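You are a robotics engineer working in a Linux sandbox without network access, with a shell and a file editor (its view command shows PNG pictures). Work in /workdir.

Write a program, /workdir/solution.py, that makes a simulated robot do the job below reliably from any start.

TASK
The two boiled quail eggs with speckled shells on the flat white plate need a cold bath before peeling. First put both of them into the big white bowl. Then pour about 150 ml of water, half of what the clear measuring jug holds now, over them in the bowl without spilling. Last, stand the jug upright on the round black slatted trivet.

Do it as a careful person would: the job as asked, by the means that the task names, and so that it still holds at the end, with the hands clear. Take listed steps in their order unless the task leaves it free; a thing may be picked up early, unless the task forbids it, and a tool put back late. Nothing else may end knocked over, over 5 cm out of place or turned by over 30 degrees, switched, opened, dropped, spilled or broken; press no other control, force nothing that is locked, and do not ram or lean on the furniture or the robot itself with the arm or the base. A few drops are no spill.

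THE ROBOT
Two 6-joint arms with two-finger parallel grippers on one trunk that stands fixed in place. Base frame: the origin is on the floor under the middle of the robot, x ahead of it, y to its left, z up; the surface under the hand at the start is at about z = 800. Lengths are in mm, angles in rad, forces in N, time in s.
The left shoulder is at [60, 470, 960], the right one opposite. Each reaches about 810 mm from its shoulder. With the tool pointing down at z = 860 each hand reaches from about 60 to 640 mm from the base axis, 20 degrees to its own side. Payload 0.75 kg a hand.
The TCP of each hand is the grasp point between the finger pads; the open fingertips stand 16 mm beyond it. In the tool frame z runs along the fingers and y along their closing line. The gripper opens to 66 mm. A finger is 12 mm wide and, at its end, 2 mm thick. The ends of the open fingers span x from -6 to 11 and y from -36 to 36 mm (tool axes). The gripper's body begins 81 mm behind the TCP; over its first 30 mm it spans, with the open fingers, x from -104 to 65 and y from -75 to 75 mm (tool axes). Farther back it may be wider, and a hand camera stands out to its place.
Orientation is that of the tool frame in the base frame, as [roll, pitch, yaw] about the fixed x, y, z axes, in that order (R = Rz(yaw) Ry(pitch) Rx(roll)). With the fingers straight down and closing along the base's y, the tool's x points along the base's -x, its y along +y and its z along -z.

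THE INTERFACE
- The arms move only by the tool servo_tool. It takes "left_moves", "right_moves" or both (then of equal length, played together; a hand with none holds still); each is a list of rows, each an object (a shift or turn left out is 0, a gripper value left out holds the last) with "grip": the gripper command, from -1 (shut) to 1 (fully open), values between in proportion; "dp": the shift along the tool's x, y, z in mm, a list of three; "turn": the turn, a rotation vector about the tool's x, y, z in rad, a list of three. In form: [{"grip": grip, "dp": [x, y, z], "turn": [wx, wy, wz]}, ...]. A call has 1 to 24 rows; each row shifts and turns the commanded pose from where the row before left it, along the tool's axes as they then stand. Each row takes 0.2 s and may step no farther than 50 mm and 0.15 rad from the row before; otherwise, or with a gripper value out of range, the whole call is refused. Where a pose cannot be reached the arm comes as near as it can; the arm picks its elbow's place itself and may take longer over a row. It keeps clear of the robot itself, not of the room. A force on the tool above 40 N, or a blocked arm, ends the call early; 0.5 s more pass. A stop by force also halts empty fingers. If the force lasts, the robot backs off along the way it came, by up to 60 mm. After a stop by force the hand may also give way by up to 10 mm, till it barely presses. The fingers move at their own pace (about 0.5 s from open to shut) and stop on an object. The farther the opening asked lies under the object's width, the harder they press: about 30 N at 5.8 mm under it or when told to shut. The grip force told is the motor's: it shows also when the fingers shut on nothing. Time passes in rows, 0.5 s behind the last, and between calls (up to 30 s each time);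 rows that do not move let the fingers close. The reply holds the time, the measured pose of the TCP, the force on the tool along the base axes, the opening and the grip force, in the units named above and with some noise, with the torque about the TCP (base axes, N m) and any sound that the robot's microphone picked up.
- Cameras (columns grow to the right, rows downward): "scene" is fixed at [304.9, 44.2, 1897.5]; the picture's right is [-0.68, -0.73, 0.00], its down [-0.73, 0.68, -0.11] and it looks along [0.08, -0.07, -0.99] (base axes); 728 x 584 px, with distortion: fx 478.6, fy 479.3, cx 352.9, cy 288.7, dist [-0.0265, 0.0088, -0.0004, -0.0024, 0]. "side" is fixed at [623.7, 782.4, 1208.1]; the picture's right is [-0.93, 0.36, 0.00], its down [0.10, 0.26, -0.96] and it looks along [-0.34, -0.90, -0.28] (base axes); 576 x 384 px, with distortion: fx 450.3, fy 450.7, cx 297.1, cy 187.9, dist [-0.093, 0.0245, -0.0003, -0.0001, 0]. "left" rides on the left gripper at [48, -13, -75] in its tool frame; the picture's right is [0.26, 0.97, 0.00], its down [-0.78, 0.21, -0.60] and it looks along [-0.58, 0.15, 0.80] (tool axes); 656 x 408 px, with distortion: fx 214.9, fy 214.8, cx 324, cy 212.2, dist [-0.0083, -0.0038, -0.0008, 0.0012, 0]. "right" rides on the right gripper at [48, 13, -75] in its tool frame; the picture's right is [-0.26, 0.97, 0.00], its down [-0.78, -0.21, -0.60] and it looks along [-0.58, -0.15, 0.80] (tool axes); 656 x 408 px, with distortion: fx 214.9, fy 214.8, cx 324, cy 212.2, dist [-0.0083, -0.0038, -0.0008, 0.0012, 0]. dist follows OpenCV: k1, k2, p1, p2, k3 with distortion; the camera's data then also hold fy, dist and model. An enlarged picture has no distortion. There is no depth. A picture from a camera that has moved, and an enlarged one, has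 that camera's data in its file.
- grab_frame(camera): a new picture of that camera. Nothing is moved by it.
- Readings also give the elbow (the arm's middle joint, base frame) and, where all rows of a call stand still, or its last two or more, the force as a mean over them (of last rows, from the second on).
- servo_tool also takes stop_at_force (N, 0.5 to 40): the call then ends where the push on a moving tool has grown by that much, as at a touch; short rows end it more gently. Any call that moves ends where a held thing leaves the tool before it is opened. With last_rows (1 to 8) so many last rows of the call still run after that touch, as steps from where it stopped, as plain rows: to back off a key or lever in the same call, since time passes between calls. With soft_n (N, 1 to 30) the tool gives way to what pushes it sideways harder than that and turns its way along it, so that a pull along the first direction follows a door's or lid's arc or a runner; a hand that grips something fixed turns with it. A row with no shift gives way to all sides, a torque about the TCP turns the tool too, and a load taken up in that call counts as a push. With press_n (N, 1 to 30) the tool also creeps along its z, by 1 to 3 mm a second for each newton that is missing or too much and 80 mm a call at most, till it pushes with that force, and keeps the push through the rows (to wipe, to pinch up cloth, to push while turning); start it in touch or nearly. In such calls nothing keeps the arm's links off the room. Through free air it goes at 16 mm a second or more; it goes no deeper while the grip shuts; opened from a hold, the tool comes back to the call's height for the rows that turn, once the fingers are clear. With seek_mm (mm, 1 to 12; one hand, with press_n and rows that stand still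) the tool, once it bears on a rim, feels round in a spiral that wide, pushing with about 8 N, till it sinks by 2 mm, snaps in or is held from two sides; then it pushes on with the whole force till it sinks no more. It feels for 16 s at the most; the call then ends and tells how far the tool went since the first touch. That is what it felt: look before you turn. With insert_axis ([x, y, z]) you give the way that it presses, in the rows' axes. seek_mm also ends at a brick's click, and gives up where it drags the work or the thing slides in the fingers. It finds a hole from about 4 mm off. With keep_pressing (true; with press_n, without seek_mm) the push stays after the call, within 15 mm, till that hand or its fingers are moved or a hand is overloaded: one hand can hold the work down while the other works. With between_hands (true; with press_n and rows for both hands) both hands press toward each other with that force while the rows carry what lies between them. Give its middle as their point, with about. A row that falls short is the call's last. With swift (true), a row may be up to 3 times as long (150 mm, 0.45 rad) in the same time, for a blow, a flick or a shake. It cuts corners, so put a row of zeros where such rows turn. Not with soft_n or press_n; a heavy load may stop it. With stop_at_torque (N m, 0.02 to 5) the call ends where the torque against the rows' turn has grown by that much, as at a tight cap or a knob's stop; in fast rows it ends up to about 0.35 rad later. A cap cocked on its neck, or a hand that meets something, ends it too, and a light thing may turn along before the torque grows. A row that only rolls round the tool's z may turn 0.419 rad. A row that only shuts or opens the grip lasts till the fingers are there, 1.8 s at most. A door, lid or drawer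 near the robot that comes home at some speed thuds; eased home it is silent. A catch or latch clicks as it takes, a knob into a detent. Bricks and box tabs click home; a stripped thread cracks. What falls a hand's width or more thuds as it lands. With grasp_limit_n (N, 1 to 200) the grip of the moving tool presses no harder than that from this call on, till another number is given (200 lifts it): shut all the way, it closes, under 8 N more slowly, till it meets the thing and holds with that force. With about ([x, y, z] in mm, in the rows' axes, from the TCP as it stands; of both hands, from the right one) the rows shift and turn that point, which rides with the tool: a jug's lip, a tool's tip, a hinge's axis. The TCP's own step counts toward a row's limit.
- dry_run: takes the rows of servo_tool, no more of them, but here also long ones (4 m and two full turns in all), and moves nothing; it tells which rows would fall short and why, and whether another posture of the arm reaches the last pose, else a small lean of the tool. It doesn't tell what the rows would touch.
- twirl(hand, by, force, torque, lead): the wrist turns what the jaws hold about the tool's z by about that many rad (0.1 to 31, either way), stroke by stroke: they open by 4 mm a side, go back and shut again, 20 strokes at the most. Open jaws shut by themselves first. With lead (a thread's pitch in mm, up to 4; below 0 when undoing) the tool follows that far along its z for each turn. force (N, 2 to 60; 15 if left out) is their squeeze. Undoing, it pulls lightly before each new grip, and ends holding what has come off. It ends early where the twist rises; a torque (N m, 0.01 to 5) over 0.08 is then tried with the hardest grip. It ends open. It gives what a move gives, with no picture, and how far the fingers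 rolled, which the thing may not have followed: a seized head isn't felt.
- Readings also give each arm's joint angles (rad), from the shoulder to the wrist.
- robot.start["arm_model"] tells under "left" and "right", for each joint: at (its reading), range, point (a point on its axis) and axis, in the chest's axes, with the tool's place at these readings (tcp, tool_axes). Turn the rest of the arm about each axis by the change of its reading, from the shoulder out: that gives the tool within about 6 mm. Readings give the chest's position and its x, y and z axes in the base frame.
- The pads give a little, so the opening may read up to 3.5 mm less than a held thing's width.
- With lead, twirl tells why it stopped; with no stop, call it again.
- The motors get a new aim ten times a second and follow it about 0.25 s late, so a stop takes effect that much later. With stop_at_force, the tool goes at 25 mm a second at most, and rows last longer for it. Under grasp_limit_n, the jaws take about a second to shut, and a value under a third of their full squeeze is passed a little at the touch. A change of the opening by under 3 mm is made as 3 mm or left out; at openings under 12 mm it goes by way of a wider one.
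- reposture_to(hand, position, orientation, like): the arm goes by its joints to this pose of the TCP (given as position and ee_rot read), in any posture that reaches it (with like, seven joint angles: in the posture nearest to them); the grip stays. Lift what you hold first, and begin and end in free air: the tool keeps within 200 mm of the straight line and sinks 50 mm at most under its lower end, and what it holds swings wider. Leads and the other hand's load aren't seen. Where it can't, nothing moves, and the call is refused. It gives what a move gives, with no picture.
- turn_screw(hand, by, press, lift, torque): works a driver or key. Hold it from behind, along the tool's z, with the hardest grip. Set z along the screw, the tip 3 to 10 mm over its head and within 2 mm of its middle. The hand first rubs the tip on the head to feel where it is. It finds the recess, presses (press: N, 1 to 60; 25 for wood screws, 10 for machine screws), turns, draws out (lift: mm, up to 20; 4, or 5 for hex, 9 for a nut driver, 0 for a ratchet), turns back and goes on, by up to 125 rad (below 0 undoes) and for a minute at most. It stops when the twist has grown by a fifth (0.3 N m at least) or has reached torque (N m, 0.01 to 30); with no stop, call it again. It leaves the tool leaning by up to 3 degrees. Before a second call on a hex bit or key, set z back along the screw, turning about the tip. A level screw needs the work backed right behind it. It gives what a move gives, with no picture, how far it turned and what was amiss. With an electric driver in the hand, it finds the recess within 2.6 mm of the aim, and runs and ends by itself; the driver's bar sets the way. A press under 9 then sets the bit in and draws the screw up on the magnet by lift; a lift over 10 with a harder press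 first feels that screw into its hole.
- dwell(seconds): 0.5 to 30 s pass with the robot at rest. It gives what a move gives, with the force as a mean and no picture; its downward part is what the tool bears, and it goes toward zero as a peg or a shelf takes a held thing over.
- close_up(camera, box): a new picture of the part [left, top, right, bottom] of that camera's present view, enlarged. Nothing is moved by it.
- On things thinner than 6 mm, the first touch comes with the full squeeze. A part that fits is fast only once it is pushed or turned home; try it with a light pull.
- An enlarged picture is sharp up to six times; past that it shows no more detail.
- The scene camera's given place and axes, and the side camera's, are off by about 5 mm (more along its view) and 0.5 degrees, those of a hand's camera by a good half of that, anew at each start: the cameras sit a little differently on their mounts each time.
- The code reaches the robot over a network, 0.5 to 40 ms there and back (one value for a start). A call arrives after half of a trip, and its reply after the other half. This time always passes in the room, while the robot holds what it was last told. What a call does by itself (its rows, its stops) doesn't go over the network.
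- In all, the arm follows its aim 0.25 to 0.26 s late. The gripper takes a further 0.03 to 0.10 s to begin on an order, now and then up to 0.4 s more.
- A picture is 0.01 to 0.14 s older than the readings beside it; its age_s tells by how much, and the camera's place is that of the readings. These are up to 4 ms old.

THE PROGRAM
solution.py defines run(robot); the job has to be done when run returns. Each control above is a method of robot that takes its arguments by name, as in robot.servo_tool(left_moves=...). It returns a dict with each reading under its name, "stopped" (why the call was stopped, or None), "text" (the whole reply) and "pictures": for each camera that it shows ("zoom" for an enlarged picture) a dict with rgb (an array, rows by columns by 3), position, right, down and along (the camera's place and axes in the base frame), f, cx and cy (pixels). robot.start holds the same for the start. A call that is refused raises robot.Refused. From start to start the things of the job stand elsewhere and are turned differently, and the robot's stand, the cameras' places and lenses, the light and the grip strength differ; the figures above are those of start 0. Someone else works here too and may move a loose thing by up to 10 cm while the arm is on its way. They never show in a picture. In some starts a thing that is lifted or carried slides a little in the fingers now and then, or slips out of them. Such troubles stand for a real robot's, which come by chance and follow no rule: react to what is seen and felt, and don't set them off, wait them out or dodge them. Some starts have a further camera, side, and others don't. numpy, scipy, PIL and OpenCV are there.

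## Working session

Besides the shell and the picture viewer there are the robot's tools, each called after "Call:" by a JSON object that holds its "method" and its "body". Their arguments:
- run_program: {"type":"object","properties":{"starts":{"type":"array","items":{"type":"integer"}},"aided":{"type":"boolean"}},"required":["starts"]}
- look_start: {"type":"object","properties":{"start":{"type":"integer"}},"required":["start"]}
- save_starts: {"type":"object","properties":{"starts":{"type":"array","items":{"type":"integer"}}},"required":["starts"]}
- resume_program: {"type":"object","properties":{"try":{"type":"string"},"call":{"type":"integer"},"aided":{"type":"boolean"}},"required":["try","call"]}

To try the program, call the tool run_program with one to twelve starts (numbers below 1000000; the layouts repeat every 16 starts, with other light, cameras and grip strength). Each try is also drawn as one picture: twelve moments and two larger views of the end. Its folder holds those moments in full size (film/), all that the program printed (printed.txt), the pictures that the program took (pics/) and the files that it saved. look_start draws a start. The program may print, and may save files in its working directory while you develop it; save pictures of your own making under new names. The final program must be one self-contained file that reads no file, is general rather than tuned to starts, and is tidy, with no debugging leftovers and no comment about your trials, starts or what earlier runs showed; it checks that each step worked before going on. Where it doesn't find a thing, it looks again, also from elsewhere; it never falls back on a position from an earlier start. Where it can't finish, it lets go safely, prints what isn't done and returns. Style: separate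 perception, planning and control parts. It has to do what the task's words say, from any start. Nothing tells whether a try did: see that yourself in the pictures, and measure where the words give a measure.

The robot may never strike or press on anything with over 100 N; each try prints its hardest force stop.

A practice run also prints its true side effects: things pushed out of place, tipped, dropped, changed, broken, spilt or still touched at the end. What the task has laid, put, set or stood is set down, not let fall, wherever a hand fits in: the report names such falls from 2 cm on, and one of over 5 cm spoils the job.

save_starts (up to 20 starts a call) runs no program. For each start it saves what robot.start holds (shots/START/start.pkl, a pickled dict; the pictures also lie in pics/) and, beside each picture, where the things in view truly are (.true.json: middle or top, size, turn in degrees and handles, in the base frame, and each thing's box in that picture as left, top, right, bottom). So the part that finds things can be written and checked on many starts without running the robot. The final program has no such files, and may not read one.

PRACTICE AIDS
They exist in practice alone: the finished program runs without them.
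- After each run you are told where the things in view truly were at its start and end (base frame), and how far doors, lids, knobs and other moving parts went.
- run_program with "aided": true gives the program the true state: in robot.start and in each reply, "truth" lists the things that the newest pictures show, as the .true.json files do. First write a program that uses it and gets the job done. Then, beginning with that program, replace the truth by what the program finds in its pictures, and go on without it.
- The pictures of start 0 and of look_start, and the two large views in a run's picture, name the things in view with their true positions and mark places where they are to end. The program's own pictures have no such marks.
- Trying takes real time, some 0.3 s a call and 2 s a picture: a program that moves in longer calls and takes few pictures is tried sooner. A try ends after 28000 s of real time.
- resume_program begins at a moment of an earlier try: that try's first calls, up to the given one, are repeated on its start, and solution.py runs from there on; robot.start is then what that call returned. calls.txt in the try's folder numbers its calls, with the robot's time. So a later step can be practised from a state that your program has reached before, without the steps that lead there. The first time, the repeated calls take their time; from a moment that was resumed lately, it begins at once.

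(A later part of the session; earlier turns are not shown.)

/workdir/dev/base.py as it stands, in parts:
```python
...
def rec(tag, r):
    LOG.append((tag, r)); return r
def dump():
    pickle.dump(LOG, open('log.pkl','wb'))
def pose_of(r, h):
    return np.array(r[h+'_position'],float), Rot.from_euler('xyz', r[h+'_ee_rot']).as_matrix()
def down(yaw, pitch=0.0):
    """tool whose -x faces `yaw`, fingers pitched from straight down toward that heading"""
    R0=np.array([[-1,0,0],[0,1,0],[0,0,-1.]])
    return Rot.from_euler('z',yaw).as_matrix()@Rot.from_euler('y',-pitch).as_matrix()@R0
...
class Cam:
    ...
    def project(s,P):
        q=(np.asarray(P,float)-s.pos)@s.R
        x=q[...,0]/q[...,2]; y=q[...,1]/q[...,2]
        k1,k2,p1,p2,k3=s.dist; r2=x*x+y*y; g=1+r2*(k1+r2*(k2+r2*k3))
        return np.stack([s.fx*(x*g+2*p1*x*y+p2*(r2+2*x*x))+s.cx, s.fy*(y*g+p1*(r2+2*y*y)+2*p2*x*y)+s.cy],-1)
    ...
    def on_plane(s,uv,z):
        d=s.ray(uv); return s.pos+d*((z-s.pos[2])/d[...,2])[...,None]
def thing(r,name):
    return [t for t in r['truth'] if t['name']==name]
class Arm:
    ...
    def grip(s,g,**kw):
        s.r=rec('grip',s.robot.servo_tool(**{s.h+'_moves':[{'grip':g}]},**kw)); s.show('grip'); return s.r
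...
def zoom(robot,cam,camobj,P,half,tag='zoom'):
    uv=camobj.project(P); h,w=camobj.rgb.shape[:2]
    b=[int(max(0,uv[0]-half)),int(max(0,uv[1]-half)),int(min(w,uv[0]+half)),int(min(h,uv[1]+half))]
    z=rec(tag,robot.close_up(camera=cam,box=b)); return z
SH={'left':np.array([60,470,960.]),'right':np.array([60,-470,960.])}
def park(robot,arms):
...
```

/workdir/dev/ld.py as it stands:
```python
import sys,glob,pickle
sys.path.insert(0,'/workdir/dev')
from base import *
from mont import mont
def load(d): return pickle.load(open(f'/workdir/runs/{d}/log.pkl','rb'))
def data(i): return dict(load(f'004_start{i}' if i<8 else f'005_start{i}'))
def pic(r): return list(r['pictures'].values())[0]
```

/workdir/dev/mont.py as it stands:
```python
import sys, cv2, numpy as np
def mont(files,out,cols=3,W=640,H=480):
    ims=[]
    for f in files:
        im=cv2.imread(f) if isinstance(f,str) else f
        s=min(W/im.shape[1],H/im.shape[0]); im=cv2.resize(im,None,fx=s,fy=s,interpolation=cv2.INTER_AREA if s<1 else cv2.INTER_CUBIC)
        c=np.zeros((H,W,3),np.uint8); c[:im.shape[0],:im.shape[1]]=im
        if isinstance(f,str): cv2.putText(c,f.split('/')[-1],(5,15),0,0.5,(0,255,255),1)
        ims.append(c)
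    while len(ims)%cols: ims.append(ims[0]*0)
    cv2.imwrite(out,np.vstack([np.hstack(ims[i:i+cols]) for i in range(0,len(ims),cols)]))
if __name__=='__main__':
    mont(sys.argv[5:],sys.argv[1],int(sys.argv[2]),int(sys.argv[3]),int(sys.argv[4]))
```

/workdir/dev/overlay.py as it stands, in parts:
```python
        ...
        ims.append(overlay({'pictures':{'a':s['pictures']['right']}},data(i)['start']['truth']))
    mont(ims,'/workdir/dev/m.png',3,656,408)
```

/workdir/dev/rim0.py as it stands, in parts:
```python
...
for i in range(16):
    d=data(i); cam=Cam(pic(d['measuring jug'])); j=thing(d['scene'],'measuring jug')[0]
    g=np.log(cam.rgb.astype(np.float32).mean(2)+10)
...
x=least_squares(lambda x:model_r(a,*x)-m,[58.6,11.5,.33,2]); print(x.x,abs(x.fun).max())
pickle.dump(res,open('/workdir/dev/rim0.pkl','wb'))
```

```bash
cd /workdir; cat > dev/rect2.py <<'E'
from ld import *
res=pickle.load(open('/workdir/dev/rim0.pkl','rb'))
ims=[]
for i,side in ((1,0),(4,0),(9,0),(13,0)):
    d=data(i); cam=Cam(pic(d['measuring jug'])); c,y,sc=res[i]
    ex=np.array([np.cos(y),np.sin(y),0]); ey=np.array([-np.sin(y),np.cos(y),0]); o=np.array([*c,800])
    sg=np.sign((cam.pos-o)@ey); print(i,(cam.pos-o)@ex,(cam.pos-o)@ey)
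    u,v=np.meshgrid(np.arange(40,120,1/4),np.arange(170,-10,-1/4))
    P=o+sc*(u[...,None]*ex+sg*10*ey+(v[...,None]-144)*np.array([0,0,1]))+[0,0,144]
    uv=cam.project(P).astype(np.float32)
    im=cv2.remap(cam.rgb,uv[...,0],uv[...,1],cv2.INTER_CUBIC)
    im=np.clip((im.astype(float)-np.percentile(im,2))*255/(np.percentile(im,98)-np.percentile(im,2)),0,255).astype(np.uint8)[...,::-1].copy()
    for k in range(50,120,10):
        cv2.line(im,(int((k-40)*4),0),(int((k-40)*4),8),(0,255,0)); cv2.putText(im,str(k),(int((k-40)*4)-8,20),0,0.35,(0,255,0))
    for k in range(0,161,20):
        cv2.line(im,(0,int((170-k)*4)),(8,int((170-k)*4)),(0,255,0)); cv2.putText(im,str(k),(10,int((170-k)*4)+4),0,0.35,(0,255,0))
    ims.append(im)
mont(ims,'/workdir/dev/m.png',4,320,720)
E
python3 dev/rect2.py
```

```text
1 4.610382911741967 -345.33554587177775
4 -197.50350783418864 381.1269767085034
9 -171.13804237469796 -448.1572363494197
13 336.437722015082 -371.99743928555506
```

View /workdir/dev/m.png

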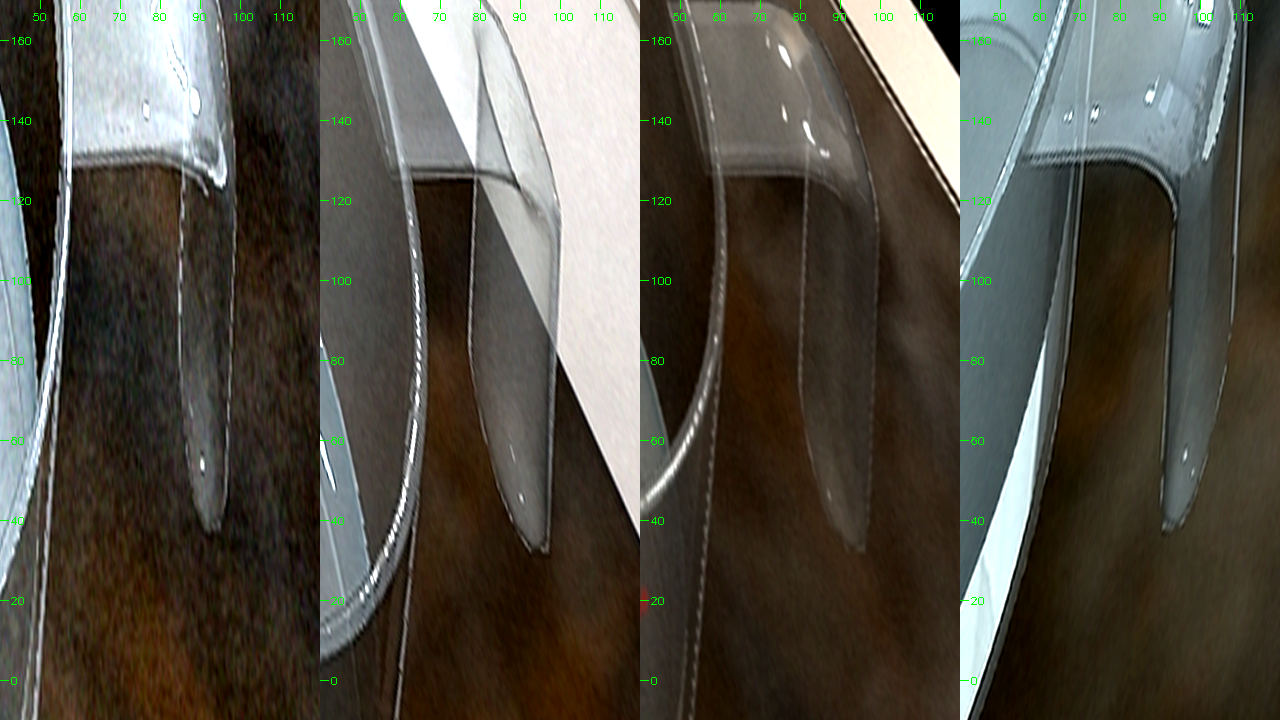

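```bash
cd /workdir; python3 - <<'E'
import sys; sys.path.insert(0,'dev')
from ld import *
for t,r in load('006_start15'):
    if r.get('stopped'): print(r['stopped']); print([l for l in r['text'].split('\n') if not l.startswith(('left','chest'))]); print(r.keys())
E
cat >> dev/base.py <<'E'
def jug(r):
    j=thing(r,'measuring jug')[0]; return {k:j[k] for k in ('centre','yaw','tilt','foot_top_z','handles')}
def wrap(a): return (a+np.pi)%(2*np.pi)-np.pi
def g_of(w): return w/33-1
E
cat dev/base.py > solution.py; cat >> solution.py <<'E'
def run(robot):
    try: go(robot)
    finally: dump()
def go(robot):
    r=rec('start',robot.start)
    arms={h:Arm(robot,h) for h in ('left','right')}
    park(robot,arms)
    A=arms['right']
    r=rec('scene',robot.grab_frame(camera='scene')); sc=Cam(r['pictures']['scene'])
    side=Cam(robot.start['pictures']['side'])
    p=np.array([600,-250,1200.]); A.go(p,down(0.39,1.25)); zoom(robot,'scene',sc,p-50*A.R[:,2],90,'finger'); zoom(robot,'side',side,p-50*A.R[:,2],70,'finger2')
    for pitch in (0.8,):
        j=jug(robot.dwell(seconds=0.5)); c=np.array(j['centre']); y=np.radians(j['yaw']); e=np.array([np.cos(y),np.sin(y),0])
        axis=c-15*e; axis[2]=800
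        R=down(y+np.pi/2,pitch)
        p=axis+97*e+[0,0,85]
        A.go(p-70*R[:,2]+[0,0,100],R,grip=g_of(28))
        A.go(p-60*R[:,2],R)
        rec('pre',robot.grab_frame(camera='right'))
        A.go(p,R,step=10)
        rec('at',robot.grab_frame(camera='right')); print(jug(A.r))
        A.grip(-1); print(jug(A.r))
        A.go(p+[0,0,60],step=10); print(jug(A.r))
        A.go(p+[0,0,160],step=10); print(jug(A.r))
        rec('up',robot.grab_frame(camera='right'))
        zoom(robot,'side',side,axis+[0,0,240]+20*e,75)
        zoom(robot,'scene',sc,axis+[0,0,240]+20*e,110)
        print(jug(robot.dwell(seconds=8)))
E
```

```text
stopped in row 9 (right hand): the force on the tool passed its limit at 40 N (the readings are from after the stop); the commanded pose is now the measured one
['time: 47.4', 'right_position: [304.3, -277.6, 978.6]', 'right_ee_rot: [3.122, 0.623, -2.503]', 'right_force: [-1.0, 0.5, -6.6]', 'right_wrist_torque: [0.39, -0.37, 0.03]', 'right_grip_width: 18.7', 'right_gripper_force: 26.1', 'right_joint angles: [0.665, -0.471, 0.0, 2.431, 0.005, 0.56, 0.016]', 'right_elbow: [-5.9, -520.9, 1254.0]', "right joints allow a turn about the tool's z of: [2.967, -2.967]", 'stops so far: 1, the hardest at 40 N', 'stopped in row 9 (right hand): the force on the tool passed its limit at 40 N (the readings are from after the stop); the commanded pose is now the measured one']
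dict_keys(['stopped', 'text', 'time', 'left_position', 'left_ee_rot', 'left_force', 'left_wrist_torque', 'left_grip_width', 'left_gripper_force', 'left_joint angles', 'left_elbow', 'right_position', 'right_ee_rot', 'right_force', 'right_wrist_torque', 'right_grip_width', 'right_gripper_force', 'right_joint angles', 'right_elbow', "right joints allow a turn about the tool's z of", 'chest position', 'chest axes', 'stops so far', 'stopped in row 9 (right hand)', 'truth', 'pictures'])
```

Call:
{"method": "run_program", "body": {"starts": [15], "aided": true}}

```text
start 15: the program ran to its end; ended at 29 s after 18 calls; force stops 0; side effects: jug is still touched; picture: runs/007_start15/film.png
truly, at the start (base frame, mm): quail egg middle [415.0, 275.0, 819.0], turned -144.0 degrees; serving bowl middle [370.0, 10.0, 850.0], turned -90.0 degrees; quail egg middle [358.0, 301.0, 819.0], turned 112.0 degrees; measuring jug middle [365.0, -242.0, 872.0], turned -146.0 degrees; trivet middle [628.0, -37.0, 809.0], turned -7.0 degrees; side plate middle [380.0, 250.0, 810.0], turned -90.0 degrees; cup of peas middle [530.0, -290.0, 838.0], turned -90.0 degrees; right burner knob middle [539.0, 382.0, 851.0], turned to 0.0 degrees (shut 0.0, open 160.0)
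truly, at the end (base frame, mm): quail egg middle [415.0, 275.0, 819.0], turned -144.0 degrees; serving bowl middle [370.0, 10.0, 850.0], turned -90.0 degrees; quail egg middle [358.0, 301.0, 819.0], turned 112.0 degrees; measuring jug middle [362.0, -245.0, 1006.0], turned -143.0 degrees; trivet middle [628.0, -37.0, 809.0], turned -7.0 degrees; cup of peas middle [530.0, -290.0, 838.0], turned -90.0 degrees; cup of sweetcorn middle [655.0, -335.0, 838.0], turned -90.0 degrees
truly, parts that move: right burner knob turns from 0 (shut) to 160 (open) degrees: 0 at the start, 0 to 0 on the way, 0 at the end
park 4.6 cmd [  34.165  181.153 1130.   ] err [-1.065 -4.653 -3.8  ] [ 0.8 -0.9  0.6] F [-0.9, -14.9, 8.6] T [0.06, 0.01, 0.04] w 66.0 0.1 q [1.672, -0.182, 0.0, 1.55, -0.014, 1.791, 0.017] None []
park 4.6 cmd [  34.165 -181.153 1130.   ] err [-1.065  2.953 -2.8  ] [-0.2 -0.5 -0.4] F [0.0, 13.9, 7.9] T [0.34, 0.0, -0.02] w 66.0 0.1 q [1.667, -0.194, 0.0, 1.56, -0.007, 1.782, 0.012] None []
go 8.2 cmd [ 600. -250. 1200.] err [-3.3 -2.4 -1.2] [0.4 1.1 0.3] F [-15.6, -6.9, -7.2] T [0.02, 0.32, 0.05] w 66.0 0.1 q [0.379, 0.106, 0.0, 1.422, 0.054, 0.379, -0.044] None []
go 12.2 cmd [ 268.939 -246.224 1033.769] err [1.661 0.324 4.731] [ 1.1 -0.7  0.2] F [1.6, -0.6, 4.4] T [0.19, -0.16, 0.23] w 28.0 0.1 q [1.21, 0.047, 0.0, 1.787, -0.646, 1.772, 2.211] None []
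go 13.3 cmd [ 272.95  -252.171  926.802] err [-0.25   2.771  5.898] [ 0.9 -0.5  0.1] F [0.9, 3.2, 5.9] T [-0.21, 0.09, -0.12] w 28.0 0.1 q [1.199, 0.188, 0.0, 1.986, -0.634, 1.496, 2.407] None []
go 15.3 cmd [ 297.019 -287.854  885.   ] err [-0.419  4.854  4.6  ] [ 1.  -0.4 -0. ] F [-1.6, 3.1, 7.2] T [-0.17, 0.0, -0.17] w 27.8 0.0 q [1.096, 0.225, 0.0, 2.115, -0.703, 1.316, 2.449] None []
{'centre': [365.0, -243.0, 872.0], 'yaw': -145.0, 'tilt': 0, 'foot_top_z': [800.0, 945.0], 'handles': [[299.0, -288.0, 880.0]]}
grip 16.3 cmd [ 297.019 -287.854  885.   ] err [-0.419  4.154  3.9  ] [ 1.1 -0.5 -0.1] F [-1.2, 4.0, 5.6] T [-0.03, -0.06, -0.16] w 9.8 26.3 q [1.094, 0.225, 0.0, 2.117, -0.705, 1.312, 2.45] None []
{'centre': [367.0, -242.0, 872.0], 'yaw': -145.0, 'tilt': 0, 'foot_top_z': [800.0, 945.0], 'handles': [[301.0, -288.0, 880.0]]}
go 18.1 cmd [ 297.019 -287.854  945.   ] err [ -3.019  -2.346 -10.2  ] [-1.6  1.9  0.6] F [-0.1, -0.4, -15.6] T [0.04, 0.2, 0.24] w 9.8 26.2 q [1.089, 0.129, 0.0, 2.072, -0.677, 1.456, 2.3] None []
{'centre': [361.0, -248.0, 905.0], 'yaw': -143.0, 'tilt': 9, 'foot_top_z': [819.0, 991.0], 'handles': [[298.0, -295.0, 925.0]]}
go 20.6 cmd [ 297.019 -287.854 1045.   ] err [ -2.119   1.354 -12.9  ] [-1.5  2.5  0.7] F [-1.5, 1.8, -14.8] T [0.13, 0.4, 0.1] w 9.8 26.3 q [1.089, -0.007, 0.0, 1.878, -0.672, 1.712, 2.091] None []
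{'centre': [362.0, -245.0, 1003.0], 'yaw': -143.0, 'tilt': 10, 'foot_top_z': [916.0, 1089.0], 'handles': [[300.0, -292.0, 1023.0]]}
{'centre': [362.0, -245.0, 1006.0], 'yaw': -143.0, 'tilt': 9, 'foot_top_z': [920.0, 1092.0], 'handles': [[300.0, -292.0, 1026.0]]}
```

```bash
cd /workdir; python3 dev/mont.py dev/m.png 3 656 480 $(ls runs/007_start15/pics/*.png | grep -v /000_ | sed -n 2,10p | grep -v xx)
```

```text
(no output)
```

View /workdir/dev/m.png

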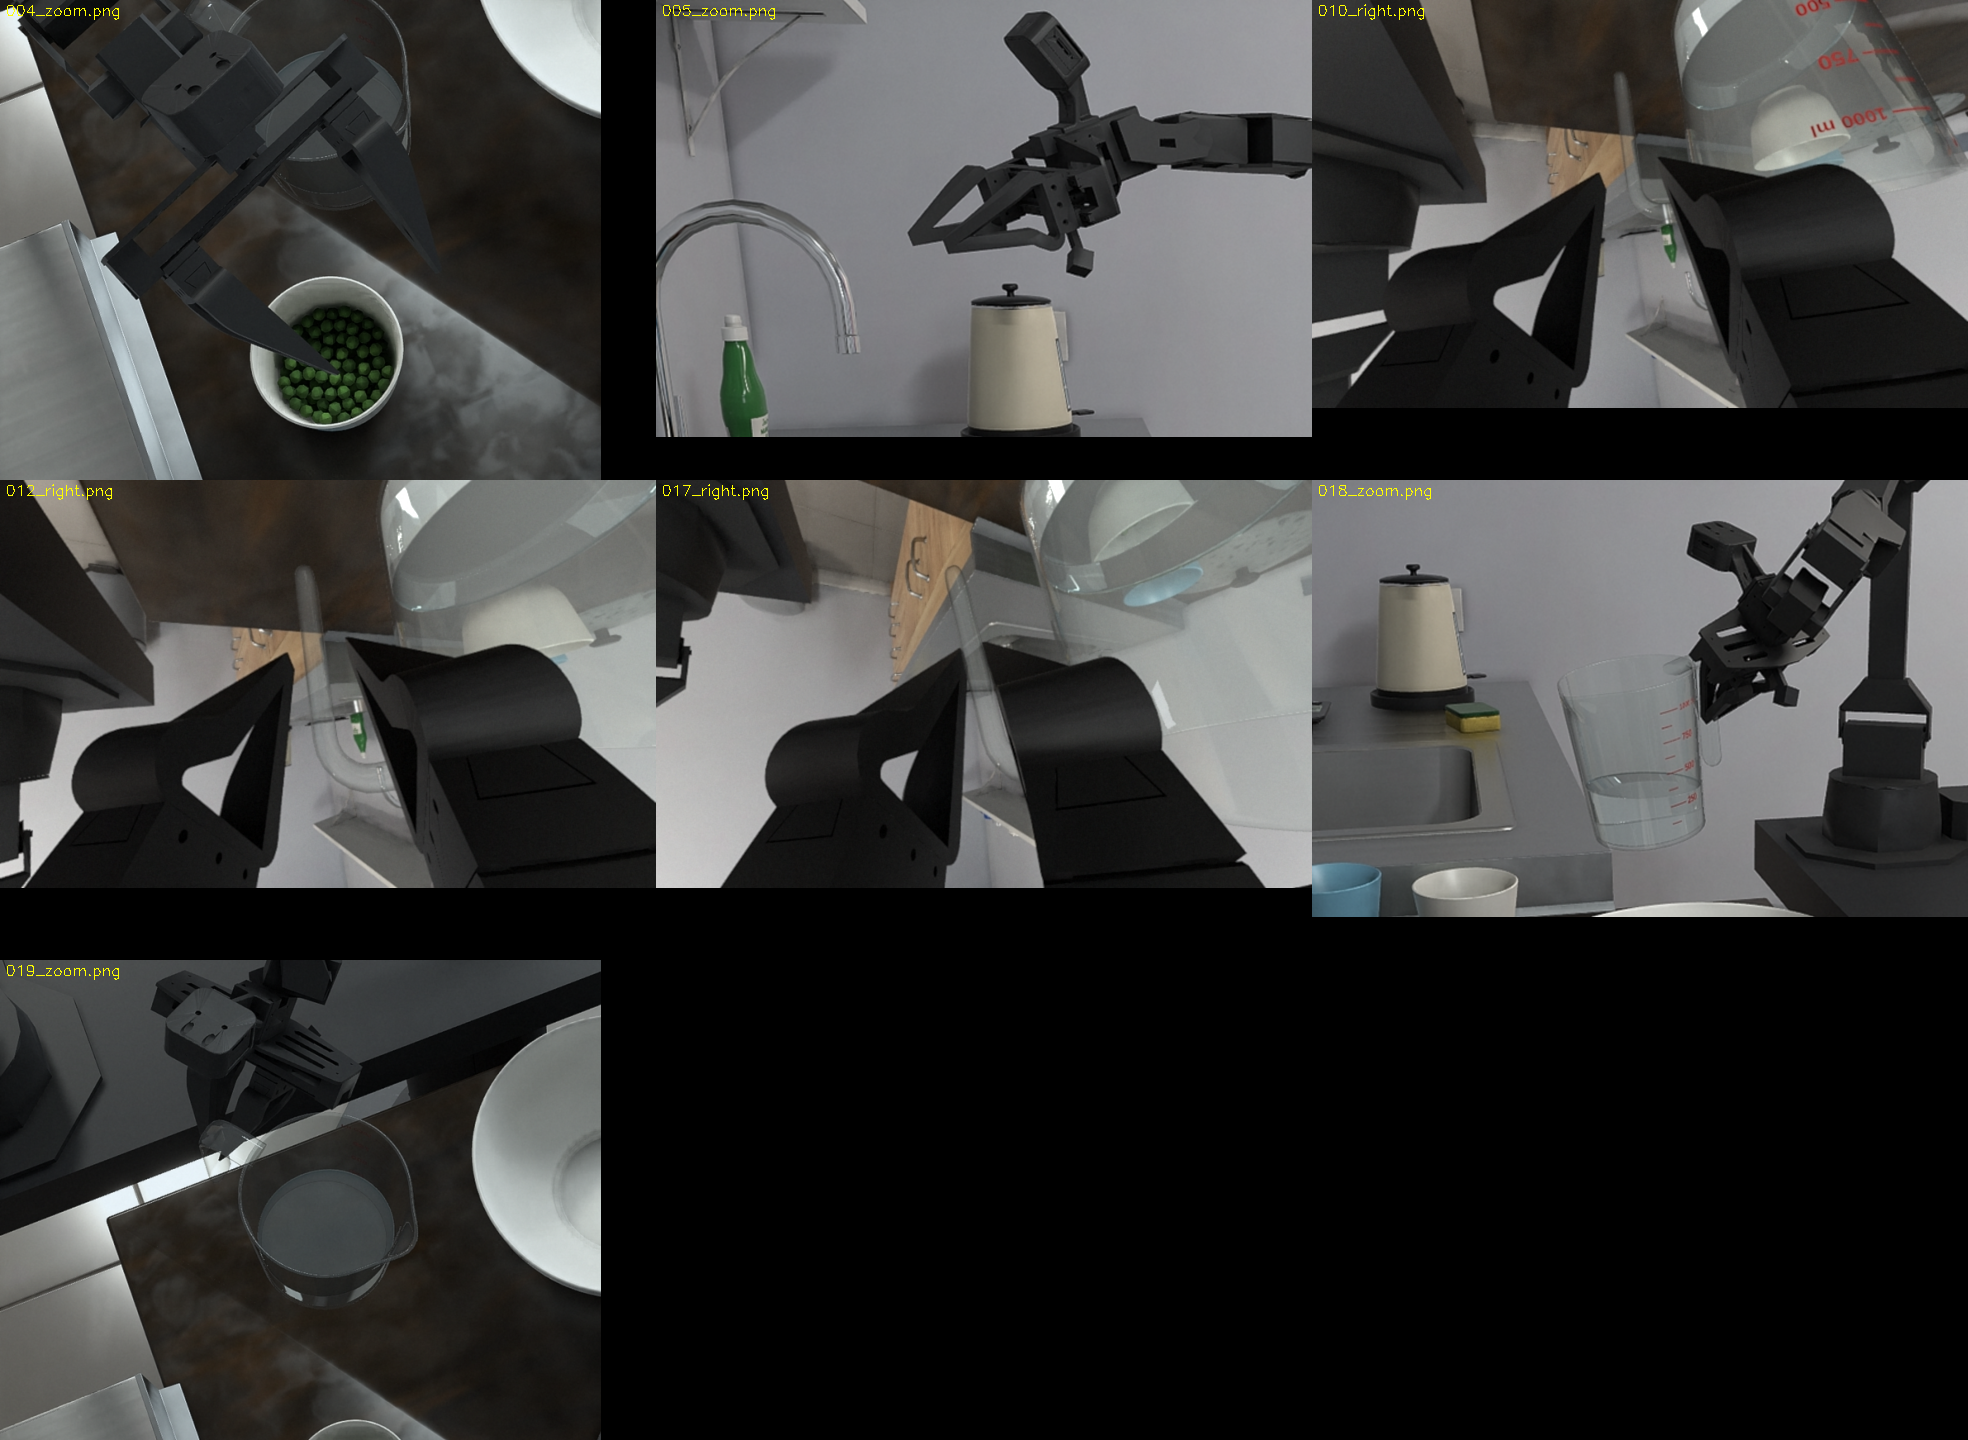

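```bash
cd /workdir; cat >> dev/base.py <<'E'
def Rx(a): c,s=np.cos(a),np.sin(a); return np.array([[1,0,0],[0,c,-s],[0,s,c]])
def Ry(a): c,s=np.cos(a),np.sin(a); return np.array([[c,0,s],[0,1,0],[-s,0,c]])
def Rz(a): c,s=np.cos(a),np.sin(a); return np.array([[c,-s,0],[s,c,0],[0,0,1]])
L1,L2,L3,BEND=305.9,300.0,199.8,0.1968
def fk(h,q):
    A=Rz(q[0]); e=SH[h]+L1*A@Ry(q[1]+BEND)[:,2]; F=A@Ry(q[1]+q[2]-np.pi/2); w=e+L2*F[:,0]
    R=F@Rx(q[3])@Ry(q[4])@Rx(q[5])@Ry(np.pi/2); return w+L3*R[:,2],R
def ik(h,p,R):
    w=p-L3*R[:,2]-SH[h]; d=np.linalg.norm(w)
    if d>L1+L2-1 or d<50: return None
    q1=np.arctan2(w[1],w[0]); inner=np.arccos((L1*L1+L2*L2-d*d)/(2*L1*L2)); q3=np.pi-inner+BEND
    q2=np.arctan2(np.hypot(*w[:2]),w[2])-np.arccos((L1*L1+d*d-L2*L2)/(2*L1*d))-BEND
    M=(Rz(q1)@Ry(q2+q3-np.pi/2)).T@R@Ry(-np.pi/2)
    q5=np.arccos(np.clip(M[0,0],-1,1)); q4=np.arctan2(M[1,0],-M[2,0]); q6=np.arctan2(M[0,1],M[0,2])
    return np.array([q1,q2,q3,q4,q5,q6])
def qread(r,h):
    q=np.array(r[h+'_joint angles'])[[0,1,3,4,5,6]]
    return q*([-1,1,1,-1,1,-1] if h=='left' else 1)
E
python3 - <<'E'
import sys; sys.path.insert(0,'/workdir/dev')
from ld import *
for t,r in load('007_start15'):
    if 'right_position' in r:
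      for h in ('left','right') if t=='start' else ('right',):
        p,R=pose_of(r,h); q=qread(r,h); p1,R1=fk(h,q)
        print(t,p1-p,np.degrees(Rot.from_matrix(R1@R.T).magnitude()).round(2),ik(h,p,R)-q)
Rg=down(-np.pi/2,0.8); pg=np.array([-95,0,85.]); lip=np.array([70,0,145.])
for psi in np.radians(np.arange(0,360,20)):
    out=[]
    for th in np.radians([0,45,75]):
        RJ=Rz(psi)@Ry(th); L=np.array([370,10,{0:1080,45:995,75:940}[round(np.degrees(th))]])-35*Rz(psi)[:,0]
        q=ik('right',L+RJ@(pg-lip),RJ@Rg); out.append(None if q is None else q.round(1))
    print(round(np.degrees(psi)),*out)
E
```

```text
start [-0.109 -0.146  0.092] 0.11 [-0.    -0.001  0.001  0.002 -0.001 -0.   ]
start [ 0.412 -0.037  0.155] 0.16 [ 0.002  0.001 -0.001 -0.002  0.002  0.001]
park [ 0.088  0.281 -0.082] 0.1 [ 0.001 -0.002  0.001 -0.001 -0.001  0.002]
go [0.248 0.536 0.211] 0.12 [-0.001 -0.001  0.002  0.005  0.    -0.003]
go [ 0.023  0.277 -0.248] 0.14 [-0.    -0.001  0.     0.     0.     0.002]
go [ 0.115  0.297 -0.017] 0.09 [ 0.001 -0.     0.001 -0.001  0.     0.   ]
go [-0.001 -0.137 -0.187] 0.14 [ 0.001  0.    -0.    -0.001  0.001  0.   ]
grip [ 0.58   0.136 -0.033] 0.16 [ 0.002  0.001  0.001 -0.     0.002  0.003]
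go [ 0.185 -0.281 -0.263] 0.12 [ 0.001 -0.001  0.    -0.     0.     0.002]
go [0.107 0.168 0.028] 0.06 [ 0.    -0.     0.001 -0.001  0.     0.   ]
0 None None None
20 [ 1.4  0.8  0.7 -0.5  2.3  2.4] None None
40 [ 1.4  0.4  1.4 -0.6  1.9  2.2] [ 1.3  0.8  0.7 -0.6  2.6  1.4] None
60 [ 1.3  0.1  1.7 -0.8  1.6  2. ] [ 1.3  0.5  1.2 -0.8  2.2  1.2] [ 1.2  1.   0.4 -1.5  2.5  0.2]
80 [ 1.2 -0.   1.9 -0.9  1.2  1.7] [ 1.2  0.3  1.5 -1.   1.8  1. ] [ 1.2  0.7  1.  -1.3  2.1  0.5]
100 [ 0.9 -0.   2.  -0.8  0.7  1.2] [ 1.1  0.2  1.6 -1.1  1.4  0.8] [ 1.2  0.5  1.3 -1.3  1.7  0.5]
120 [ 0.7  0.1  1.8 -0.3  0.5  0.4] [ 0.9  0.2  1.7 -1.1  1.   0.6] [ 1.1  0.4  1.5 -1.5  1.3  0.5]
140 [ 0.6  0.3  1.5  0.4  0.6 -0.5] [ 0.8  0.3  1.5 -1.   0.6  0.2] [ 1.   0.3  1.6 -1.6  0.9  0.5]
160 [ 0.6  0.6  0.9  0.6  1.  -0.9] [ 0.7  0.4  1.3 -0.3  0.4 -0.7] [ 0.9  0.3  1.6 -1.9  0.5  0.6]
180 None [ 0.7  0.6  0.9  0.4  0.6 -1.5] [ 0.8  0.4  1.5 -3.1  0.1  1.7]
200 None None [ 0.8  0.5  1.2  1.6  0.4 -3.1]
220 None None [ 0.7  0.8  0.9  1.4  0.8 -2.9]
240 None None None
260 None None None
280 None None None
300 None None None
320 None None None
340 None None None
```

```bash
cd /workdir; cat dev/base.py > solution.py; cat >> solution.py <<'E'
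def run(robot):
    try: go(robot)
    finally: dump()
def go(robot):
    A=Arm(robot,'right'); y=np.radians(-146); A.p=np.array([297.019,-287.854,1045.]); A.R=down(y+np.pi/2,0.8)
    r=rec('scene',robot.grab_frame(camera='scene')); sc=Cam(r['pictures']['scene'])
    side=Cam(rec('side',robot.grab_frame(camera='side'))['pictures']['side'])
    Rg=down(-np.pi/2,0.8); pg=np.array([-95,0,85.]); lip=np.array([70,0,145.]); psi=np.radians(110)
    def at(th,z,back=45):
        RJ=Rz(psi)@Ry(np.radians(th)); L=np.array([370,10,z])-back*Rz(psi)[:,0]
        return L+RJ@(pg-lip),RJ@Rg
    def quiet(r): print('   ',jug(r),[l for l in r['text'].split('\n') if not l.startswith(('time','left','right','chest'))])
    A.go(*at(0,1100,90),step=20,ang=0.06); quiet(A.r)
    A.go(*at(20,1060),step=20,ang=0.06)
    A.go(*at(40,1000),step=20,ang=0.06); quiet(A.r)
    for th,z in ((48,985),(52,978),(56,972),(60,966),(64,960),(67,956)):
        A.go(*at(th,z),step=5,ang=0.01); quiet(robot.dwell(seconds=2))
        if th in (48,56,60,67):
            zoom(robot,'scene',sc,np.array([380,-50,900.]),130,'z%d'%th)
            rec('h%d'%th,robot.grab_frame(camera='right'))
            zoom(robot,'side',side,np.array([380,-50,950.]),85,'s%d'%th)
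    A.go(*at(40,1000),step=20,ang=0.06); quiet(A.r)
    A.go(*at(-5,1100,200),step=20,ang=0.06); quiet(A.r)
    zoom(robot,'scene',sc,np.array([370,10,850.]),90,'bowl')
    zoom(robot,'scene',sc,np.array(jug(A.r)['centre']),80,'jug')
E
```

```text
(no output)
```

Call:
{"method": "resume_program", "body": {"try": "007_start15", "call": 18, "aided": true}}

```text
start 15: the program ran to its end; ended at 72 s after 33 calls; force stops 0; side effects: jug is still touched; picture: runs/008_start15/film.png
truly, at the start (base frame, mm): quail egg middle [415.0, 275.0, 819.0], turned -144.0 degrees; serving bowl middle [370.0, 10.0, 850.0], turned -90.0 degrees; quail egg middle [358.0, 301.0, 819.0], turned 112.0 degrees; measuring jug middle [365.0, -242.0, 872.0], turned -146.0 degrees; trivet middle [628.0, -37.0, 809.0], turned -7.0 degrees; side plate middle [380.0, 250.0, 810.0], turned -90.0 degrees; cup of peas middle [530.0, -290.0, 838.0], turned -90.0 degrees; right burner knob middle [539.0, 382.0, 851.0], turned to 0.0 degrees (shut 0.0, open 160.0)
truly, at the end (base frame, mm): quail egg middle [415.0, 275.0, 819.0], turned -144.0 degrees; serving bowl middle [370.0, 10.0, 850.0], turned -90.0 degrees; quail egg middle [358.0, 301.0, 819.0], turned 112.0 degrees; measuring jug middle [471.0, -249.0, 999.0], turned -67.0 degrees; trivet middle [628.0, -37.0, 809.0], turned -7.0 degrees; cup of peas middle [530.0, -290.0, 838.0], turned -90.0 degrees; cup of sweetcorn middle [655.0, -335.0, 838.0], turned -90.0 degrees; pot lid middle [865.0, -280.0, 824.0], turned -90.0 degrees
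truly, parts that move: right burner knob turns from 0 (shut) to 160 (open) degrees: 0 at the start, 0 to 0 on the way, 0 at the end
, 0.71] None []
    {'centre': [429.0, -145.0, 989.0], 'yaw': -65.0, 'tilt': 55, 'foot_top_z': [875.0, 1104.0], 'handles': [[446.0, -181.0, 1059.0]]} []
go 46.0 cmd [ 436.306 -172.173 1071.082] err [-2.106 -3.927 -5.782] [ 0.4  1.2 -0.2] F [-7.4, -14.1, -7.3] T [0.14, 0.18, 0.2] w 9.8 26.1 q [1.04, 0.195, 0.0, 1.674, -1.168, 1.246, 0.688] None []
    {'centre': [428.0, -144.0, 989.0], 'yaw': -65.0, 'tilt': 58, 'foot_top_z': [875.0, 1103.0], 'handles': [[444.0, -177.0, 1061.0]]} []
go 50.5 cmd [ 433.961 -165.731 1075.24 ] err [-1.961 -3.469 -5.24 ] [-0.   1.3 -0.3] F [-7.8, -16.4, -7.5] T [0.13, 0.14, 0.26] w 9.7 26.1 q [1.065, 0.229, 0.0, 1.637, -1.203, 1.302, 0.649] None []
    {'centre': [427.0, -142.0, 992.0], 'yaw': -64.0, 'tilt': 62, 'foot_top_z': [879.0, 1105.0], 'handles': [[442.0, -170.0, 1067.0]]} []
go 55.1 cmd [ 431.379 -158.639 1078.894] err [-0.879 -3.761 -4.694] [ 0.4  1.2 -0.3] F [-7.8, -17.1, -6.6] T [0.16, 0.19, 0.19] w 9.7 26.0 q [1.086, 0.257, 0.0, 1.609, -1.239, 1.347, 0.623] None []
    {'centre': [428.0, -140.0, 995.0], 'yaw': -64.0, 'tilt': 65, 'foot_top_z': [884.0, 1107.0], 'handles': [[441.0, -164.0, 1071.0]]} []
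go 59.7 cmd [ 428.574 -150.931 1081.999] err [-0.874 -3.469 -1.699] [ 0.4  0.7 -0.2] F [-4.4, -10.5, -3.6] T [0.17, 0.2, 0.13] w 9.5 26.1 q [1.108, 0.288, 0.0, 1.578, -1.281, 1.396, 0.59] None []
    {'centre': [427.0, -137.0, 1000.0], 'yaw': -63.0, 'tilt': 69, 'foot_top_z': [891.0, 1109.0], 'handles': [[438.0, -156.0, 1078.0]]} []
go 64.0 cmd [ 426.331 -144.768 1084.439] err [-1.731 -3.132 -3.239] [ 0.4  0.9 -0.3] F [-6.1, -17.7, -6.1] T [0.25, 0.21, 0.26] w 9.4 26.0 q [1.127, 0.314, 0.0, 1.553, -1.306, 1.433, 0.565] None []
    {'centre': [425.0, -134.0, 1001.0], 'yaw': -62.0, 'tilt': 72, 'foot_top_z': [894.0, 1108.0], 'handles': [[435.0, -150.0, 1079.0]]} []
go 68.8 cmd [ 441.812 -187.302 1060.097] err [  0.088   3.702 -13.297] [-1.5  1.3 -0.1] F [9.2, 17.3, -2.1] T [-0.38, -0.12, -0.17] w 9.4 25.8 q [0.977, 0.157, 0.0, 1.723, -1.066, 1.105, 0.745] None []
    {'centre': [429.0, -139.0, 978.0], 'yaw': -65.0, 'tilt': 47, 'foot_top_z': [862.0, 1093.0], 'handles': [[451.0, -184.0, 1041.0]]} []
go 72.2 cmd [ 492.834 -327.484 1025.848] err [ 1.466  0.584 -8.948] [-0.6  1.   0.5] F [11.6, 4.2, 0.3] T [-0.29, -0.18, -0.01] w 9.4 26.0 q [0.264, -0.075, 0.0, 2.004, 0.288, 0.454, -0.269] None []
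    {'centre': [470.0, -249.0, 999.0], 'yaw': -67.0, 'tilt': 2, 'foot_top_z': [923.0, 1075.0], 'handles': [[501.0, -323.0, 1009.0]]} []
```

```bash
cd /workdir; python3 dev/mont.py dev/m.png 3 620 420 $(ls runs/008_start15/pics/*.png | grep -v /000_ | tail -11)
```

```text
(no output)
```

View /workdir/dev/m.png

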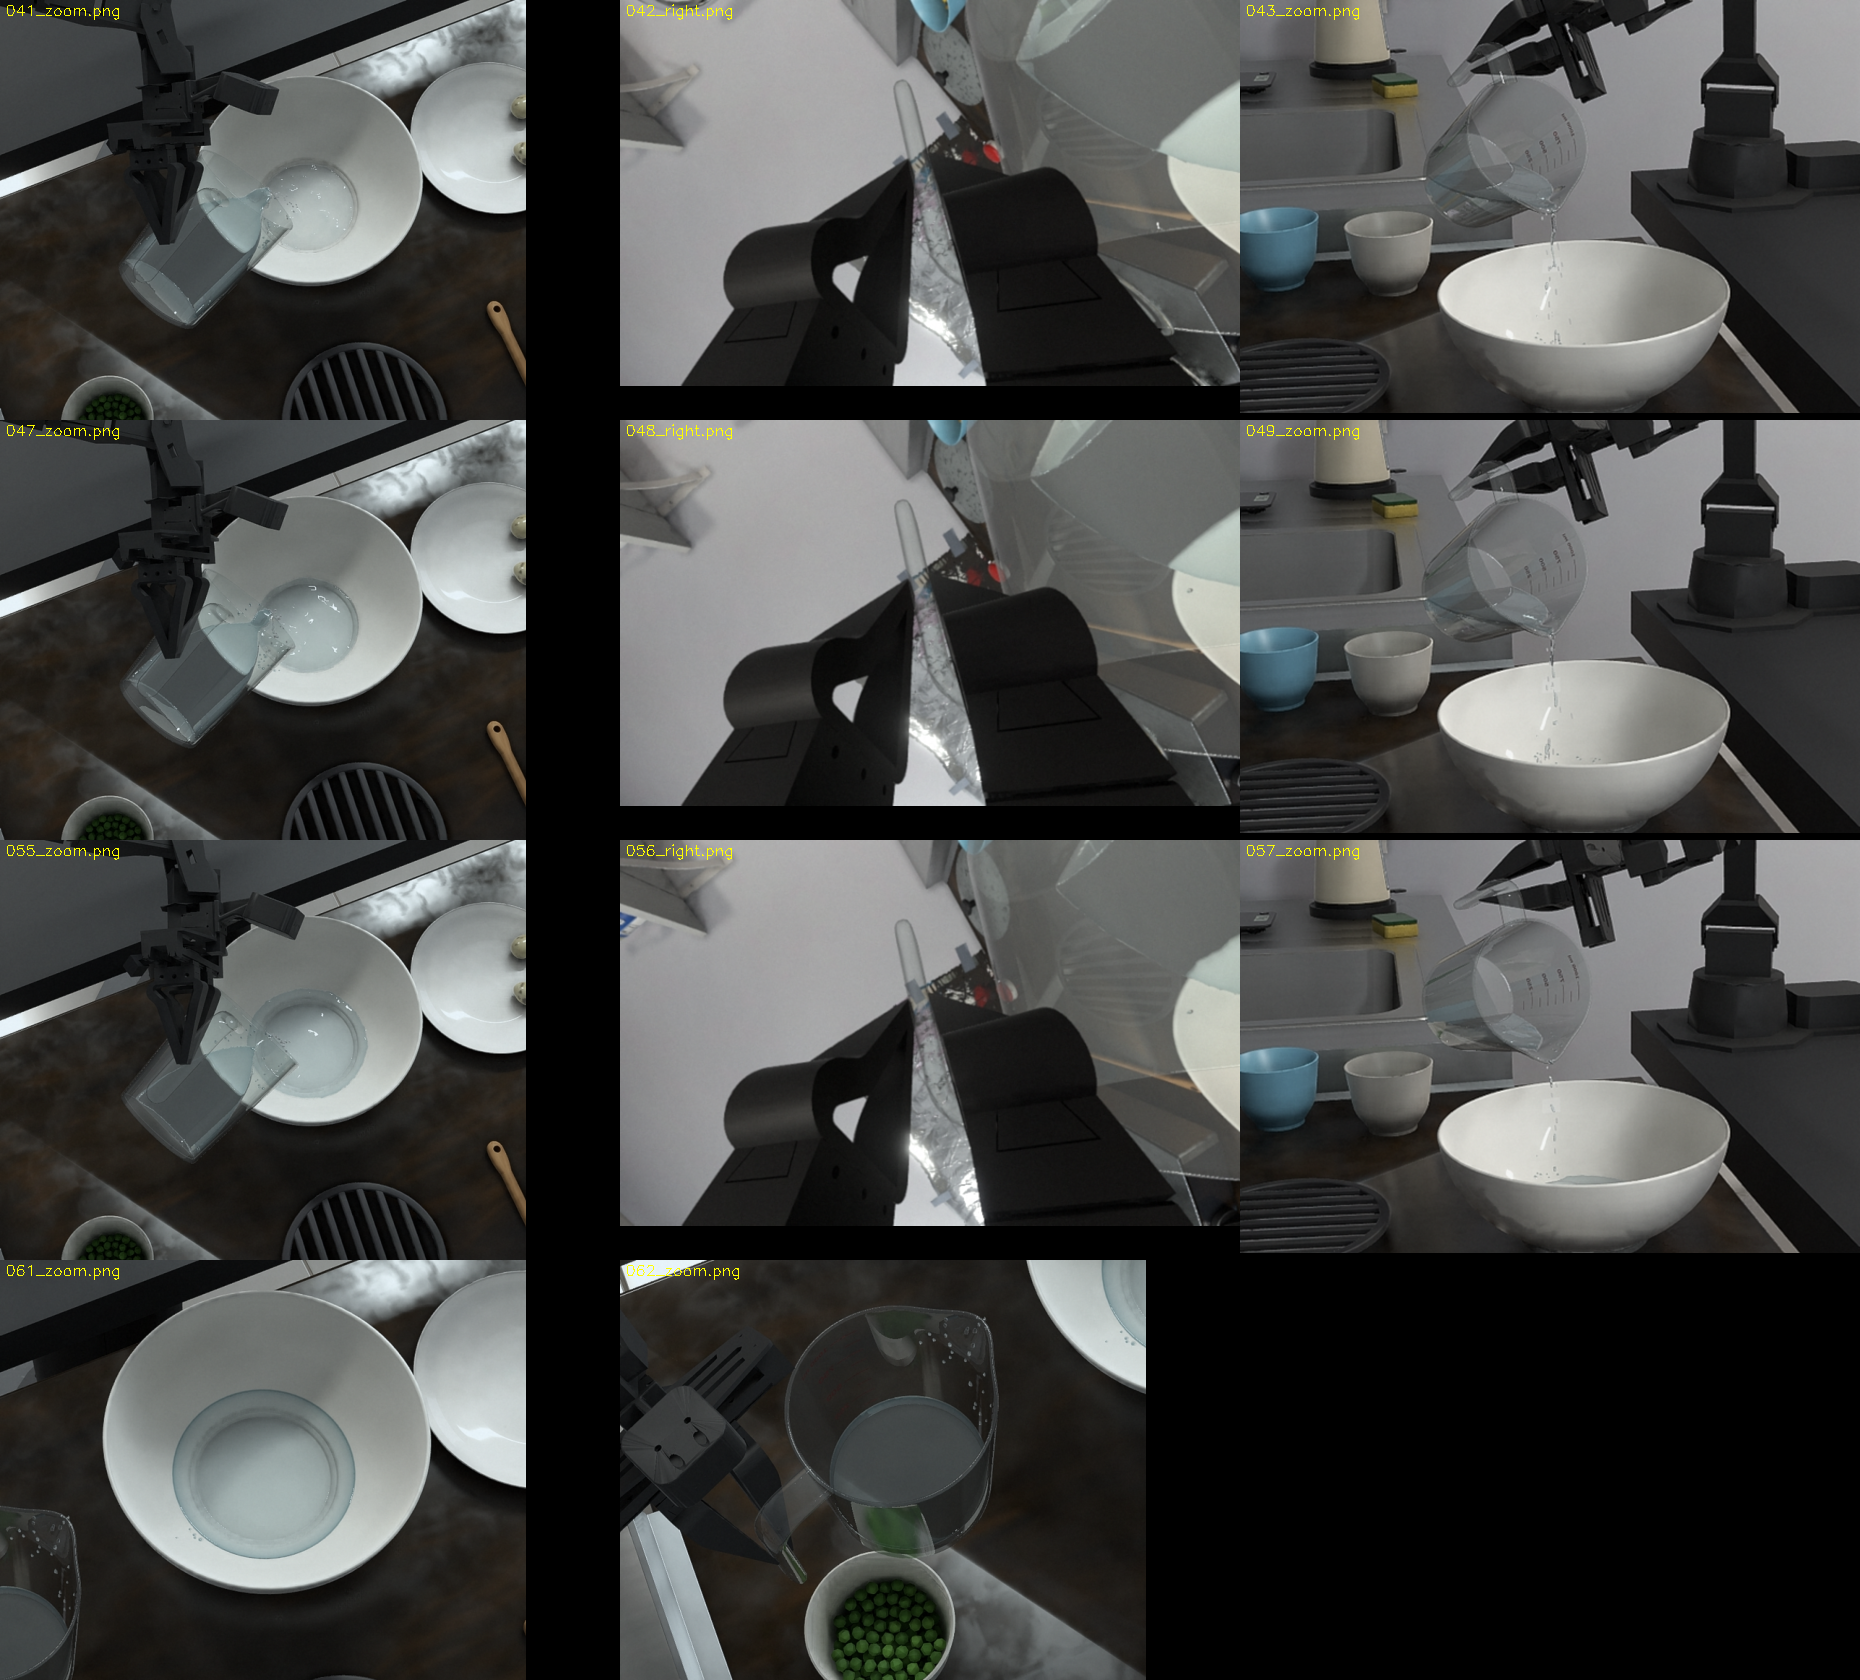

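```bash
cd /workdir; cat > dev/water0.py <<'E'
from ld import *
from scipy.ndimage import map_coordinates, gaussian_filter1d
from scipy.optimize import least_squares
res=pickle.load(open('/workdir/dev/rim0.pkl','rb'))
ims=[]
for i in range(16):
    d=data(i); cam=Cam(pic(d['measuring jug'])); c,y,sc=res[i]
    g=np.log(cam.rgb.astype(np.float32)[...,1:].mean(2)+10)
    a=np.linspace(-np.pi,np.pi,180,endpoint=False)
    def pts(r,h,off=0):
        rr=r+np.atleast_1d(off)[None,:]+0*a[:,None]
        return np.stack([c[0]+sc*rr*np.cos(a)[:,None],c[1]+sc*rr*np.sin(a)[:,None],944+sc*(h-144)+0*rr],-1)
    def prof(r,h,off):
        uv=cam.project(pts(r,h,off)); return map_coordinates(g,[uv[...,1],uv[...,0]],order=1,mode='nearest')
    rimplane=lambda P: np.hypot(*(cam.on_plane(cam.project(P),944)[...,:2]-c).reshape(-1,2).T)
    best=(-9,)
    for h in np.arange(25,70,1):
        for r in np.arange(47,54,.5):
            p=prof(r,h,np.array([-.8,.8])); s=np.clip(p[:,0]-p[:,1],-.05,.2).mean()
            if s>best[0]: best=(s,r,h)
    r,h=best[1:]
    for it in range(2):
        off=np.arange(-2,2.01,.05); p=prof(r,h,off); q=-gaussian_filter1d(p,6,axis=1,order=1,mode='nearest'); k=q.argmax(1)
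        ok=rimplane(pts(r,h))<56
        P=pts(r,h,off)[np.arange(180),k][ok]; uv=cam.project(P)
        def f(x):
            Q=cam.on_plane(uv,944+sc*(x[1]-144)); return np.hypot(*(Q[:,:2]-c).T)/sc-x[0]
        r,h=least_squares(f,[r,h],loss='cauchy',f_scale=.15).x
    print(i,round(best[0],3),round(r,2),round(h,2),ok.sum(),np.median(abs(f([r,h]))).round(2),'view',np.degrees(np.arctan2(np.hypot(*(cam.pos[:2]-c)),cam.pos[2]-900)).round(1))
E
python3 dev/water0.py; python3 -c "
import sys; sys.path.insert(0,'dev')
from ld import *
mont([np.ascontiguousarray(pic(data(i)[k])['rgb'][...,::-1]) for k in ('serving bowl','side plate','trivet') for i in (0,5,9,12,13,14)],'dev/m.png',6,320,258)
"
```

```text
0 0.113 50.21 45.42 92 0.15 view 18.7
1 0.154 50.67 43.64 90 0.05 view 18.8
2 0.174 50.97 40.89 131 0.16 view 8.1
3 0.097 52.19 40.03 72 0.25 view 25.7
4 0.11 51.2 43.19 77 0.16 view 24.4
5 0.121 50.2 46.17 90 0.16 view 19.3
6 0.172 50.3 46.24 126 0.26 view 9.4
7 0.159 50.75 41.21 118 0.19 view 10.1
8 0.139 51.33 39.51 100 0.2 view 14.0
9 0.119 50.61 45.04 71 0.05 view 28.0
10 0.131 50.97 44.51 70 0.13 view 28.5
11 0.161 50.81 42.04 148 0.06 view 6.7
12 0.115 50.31 44.81 90 0.16 view 19.8
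13 0.088 52.66 40.83 71 0.25 view 26.4
14 0.144 52.09 36.37 105 0.32 view 11.1
15 0.136 50.34 45.12 83 0.12 view 21.0
```

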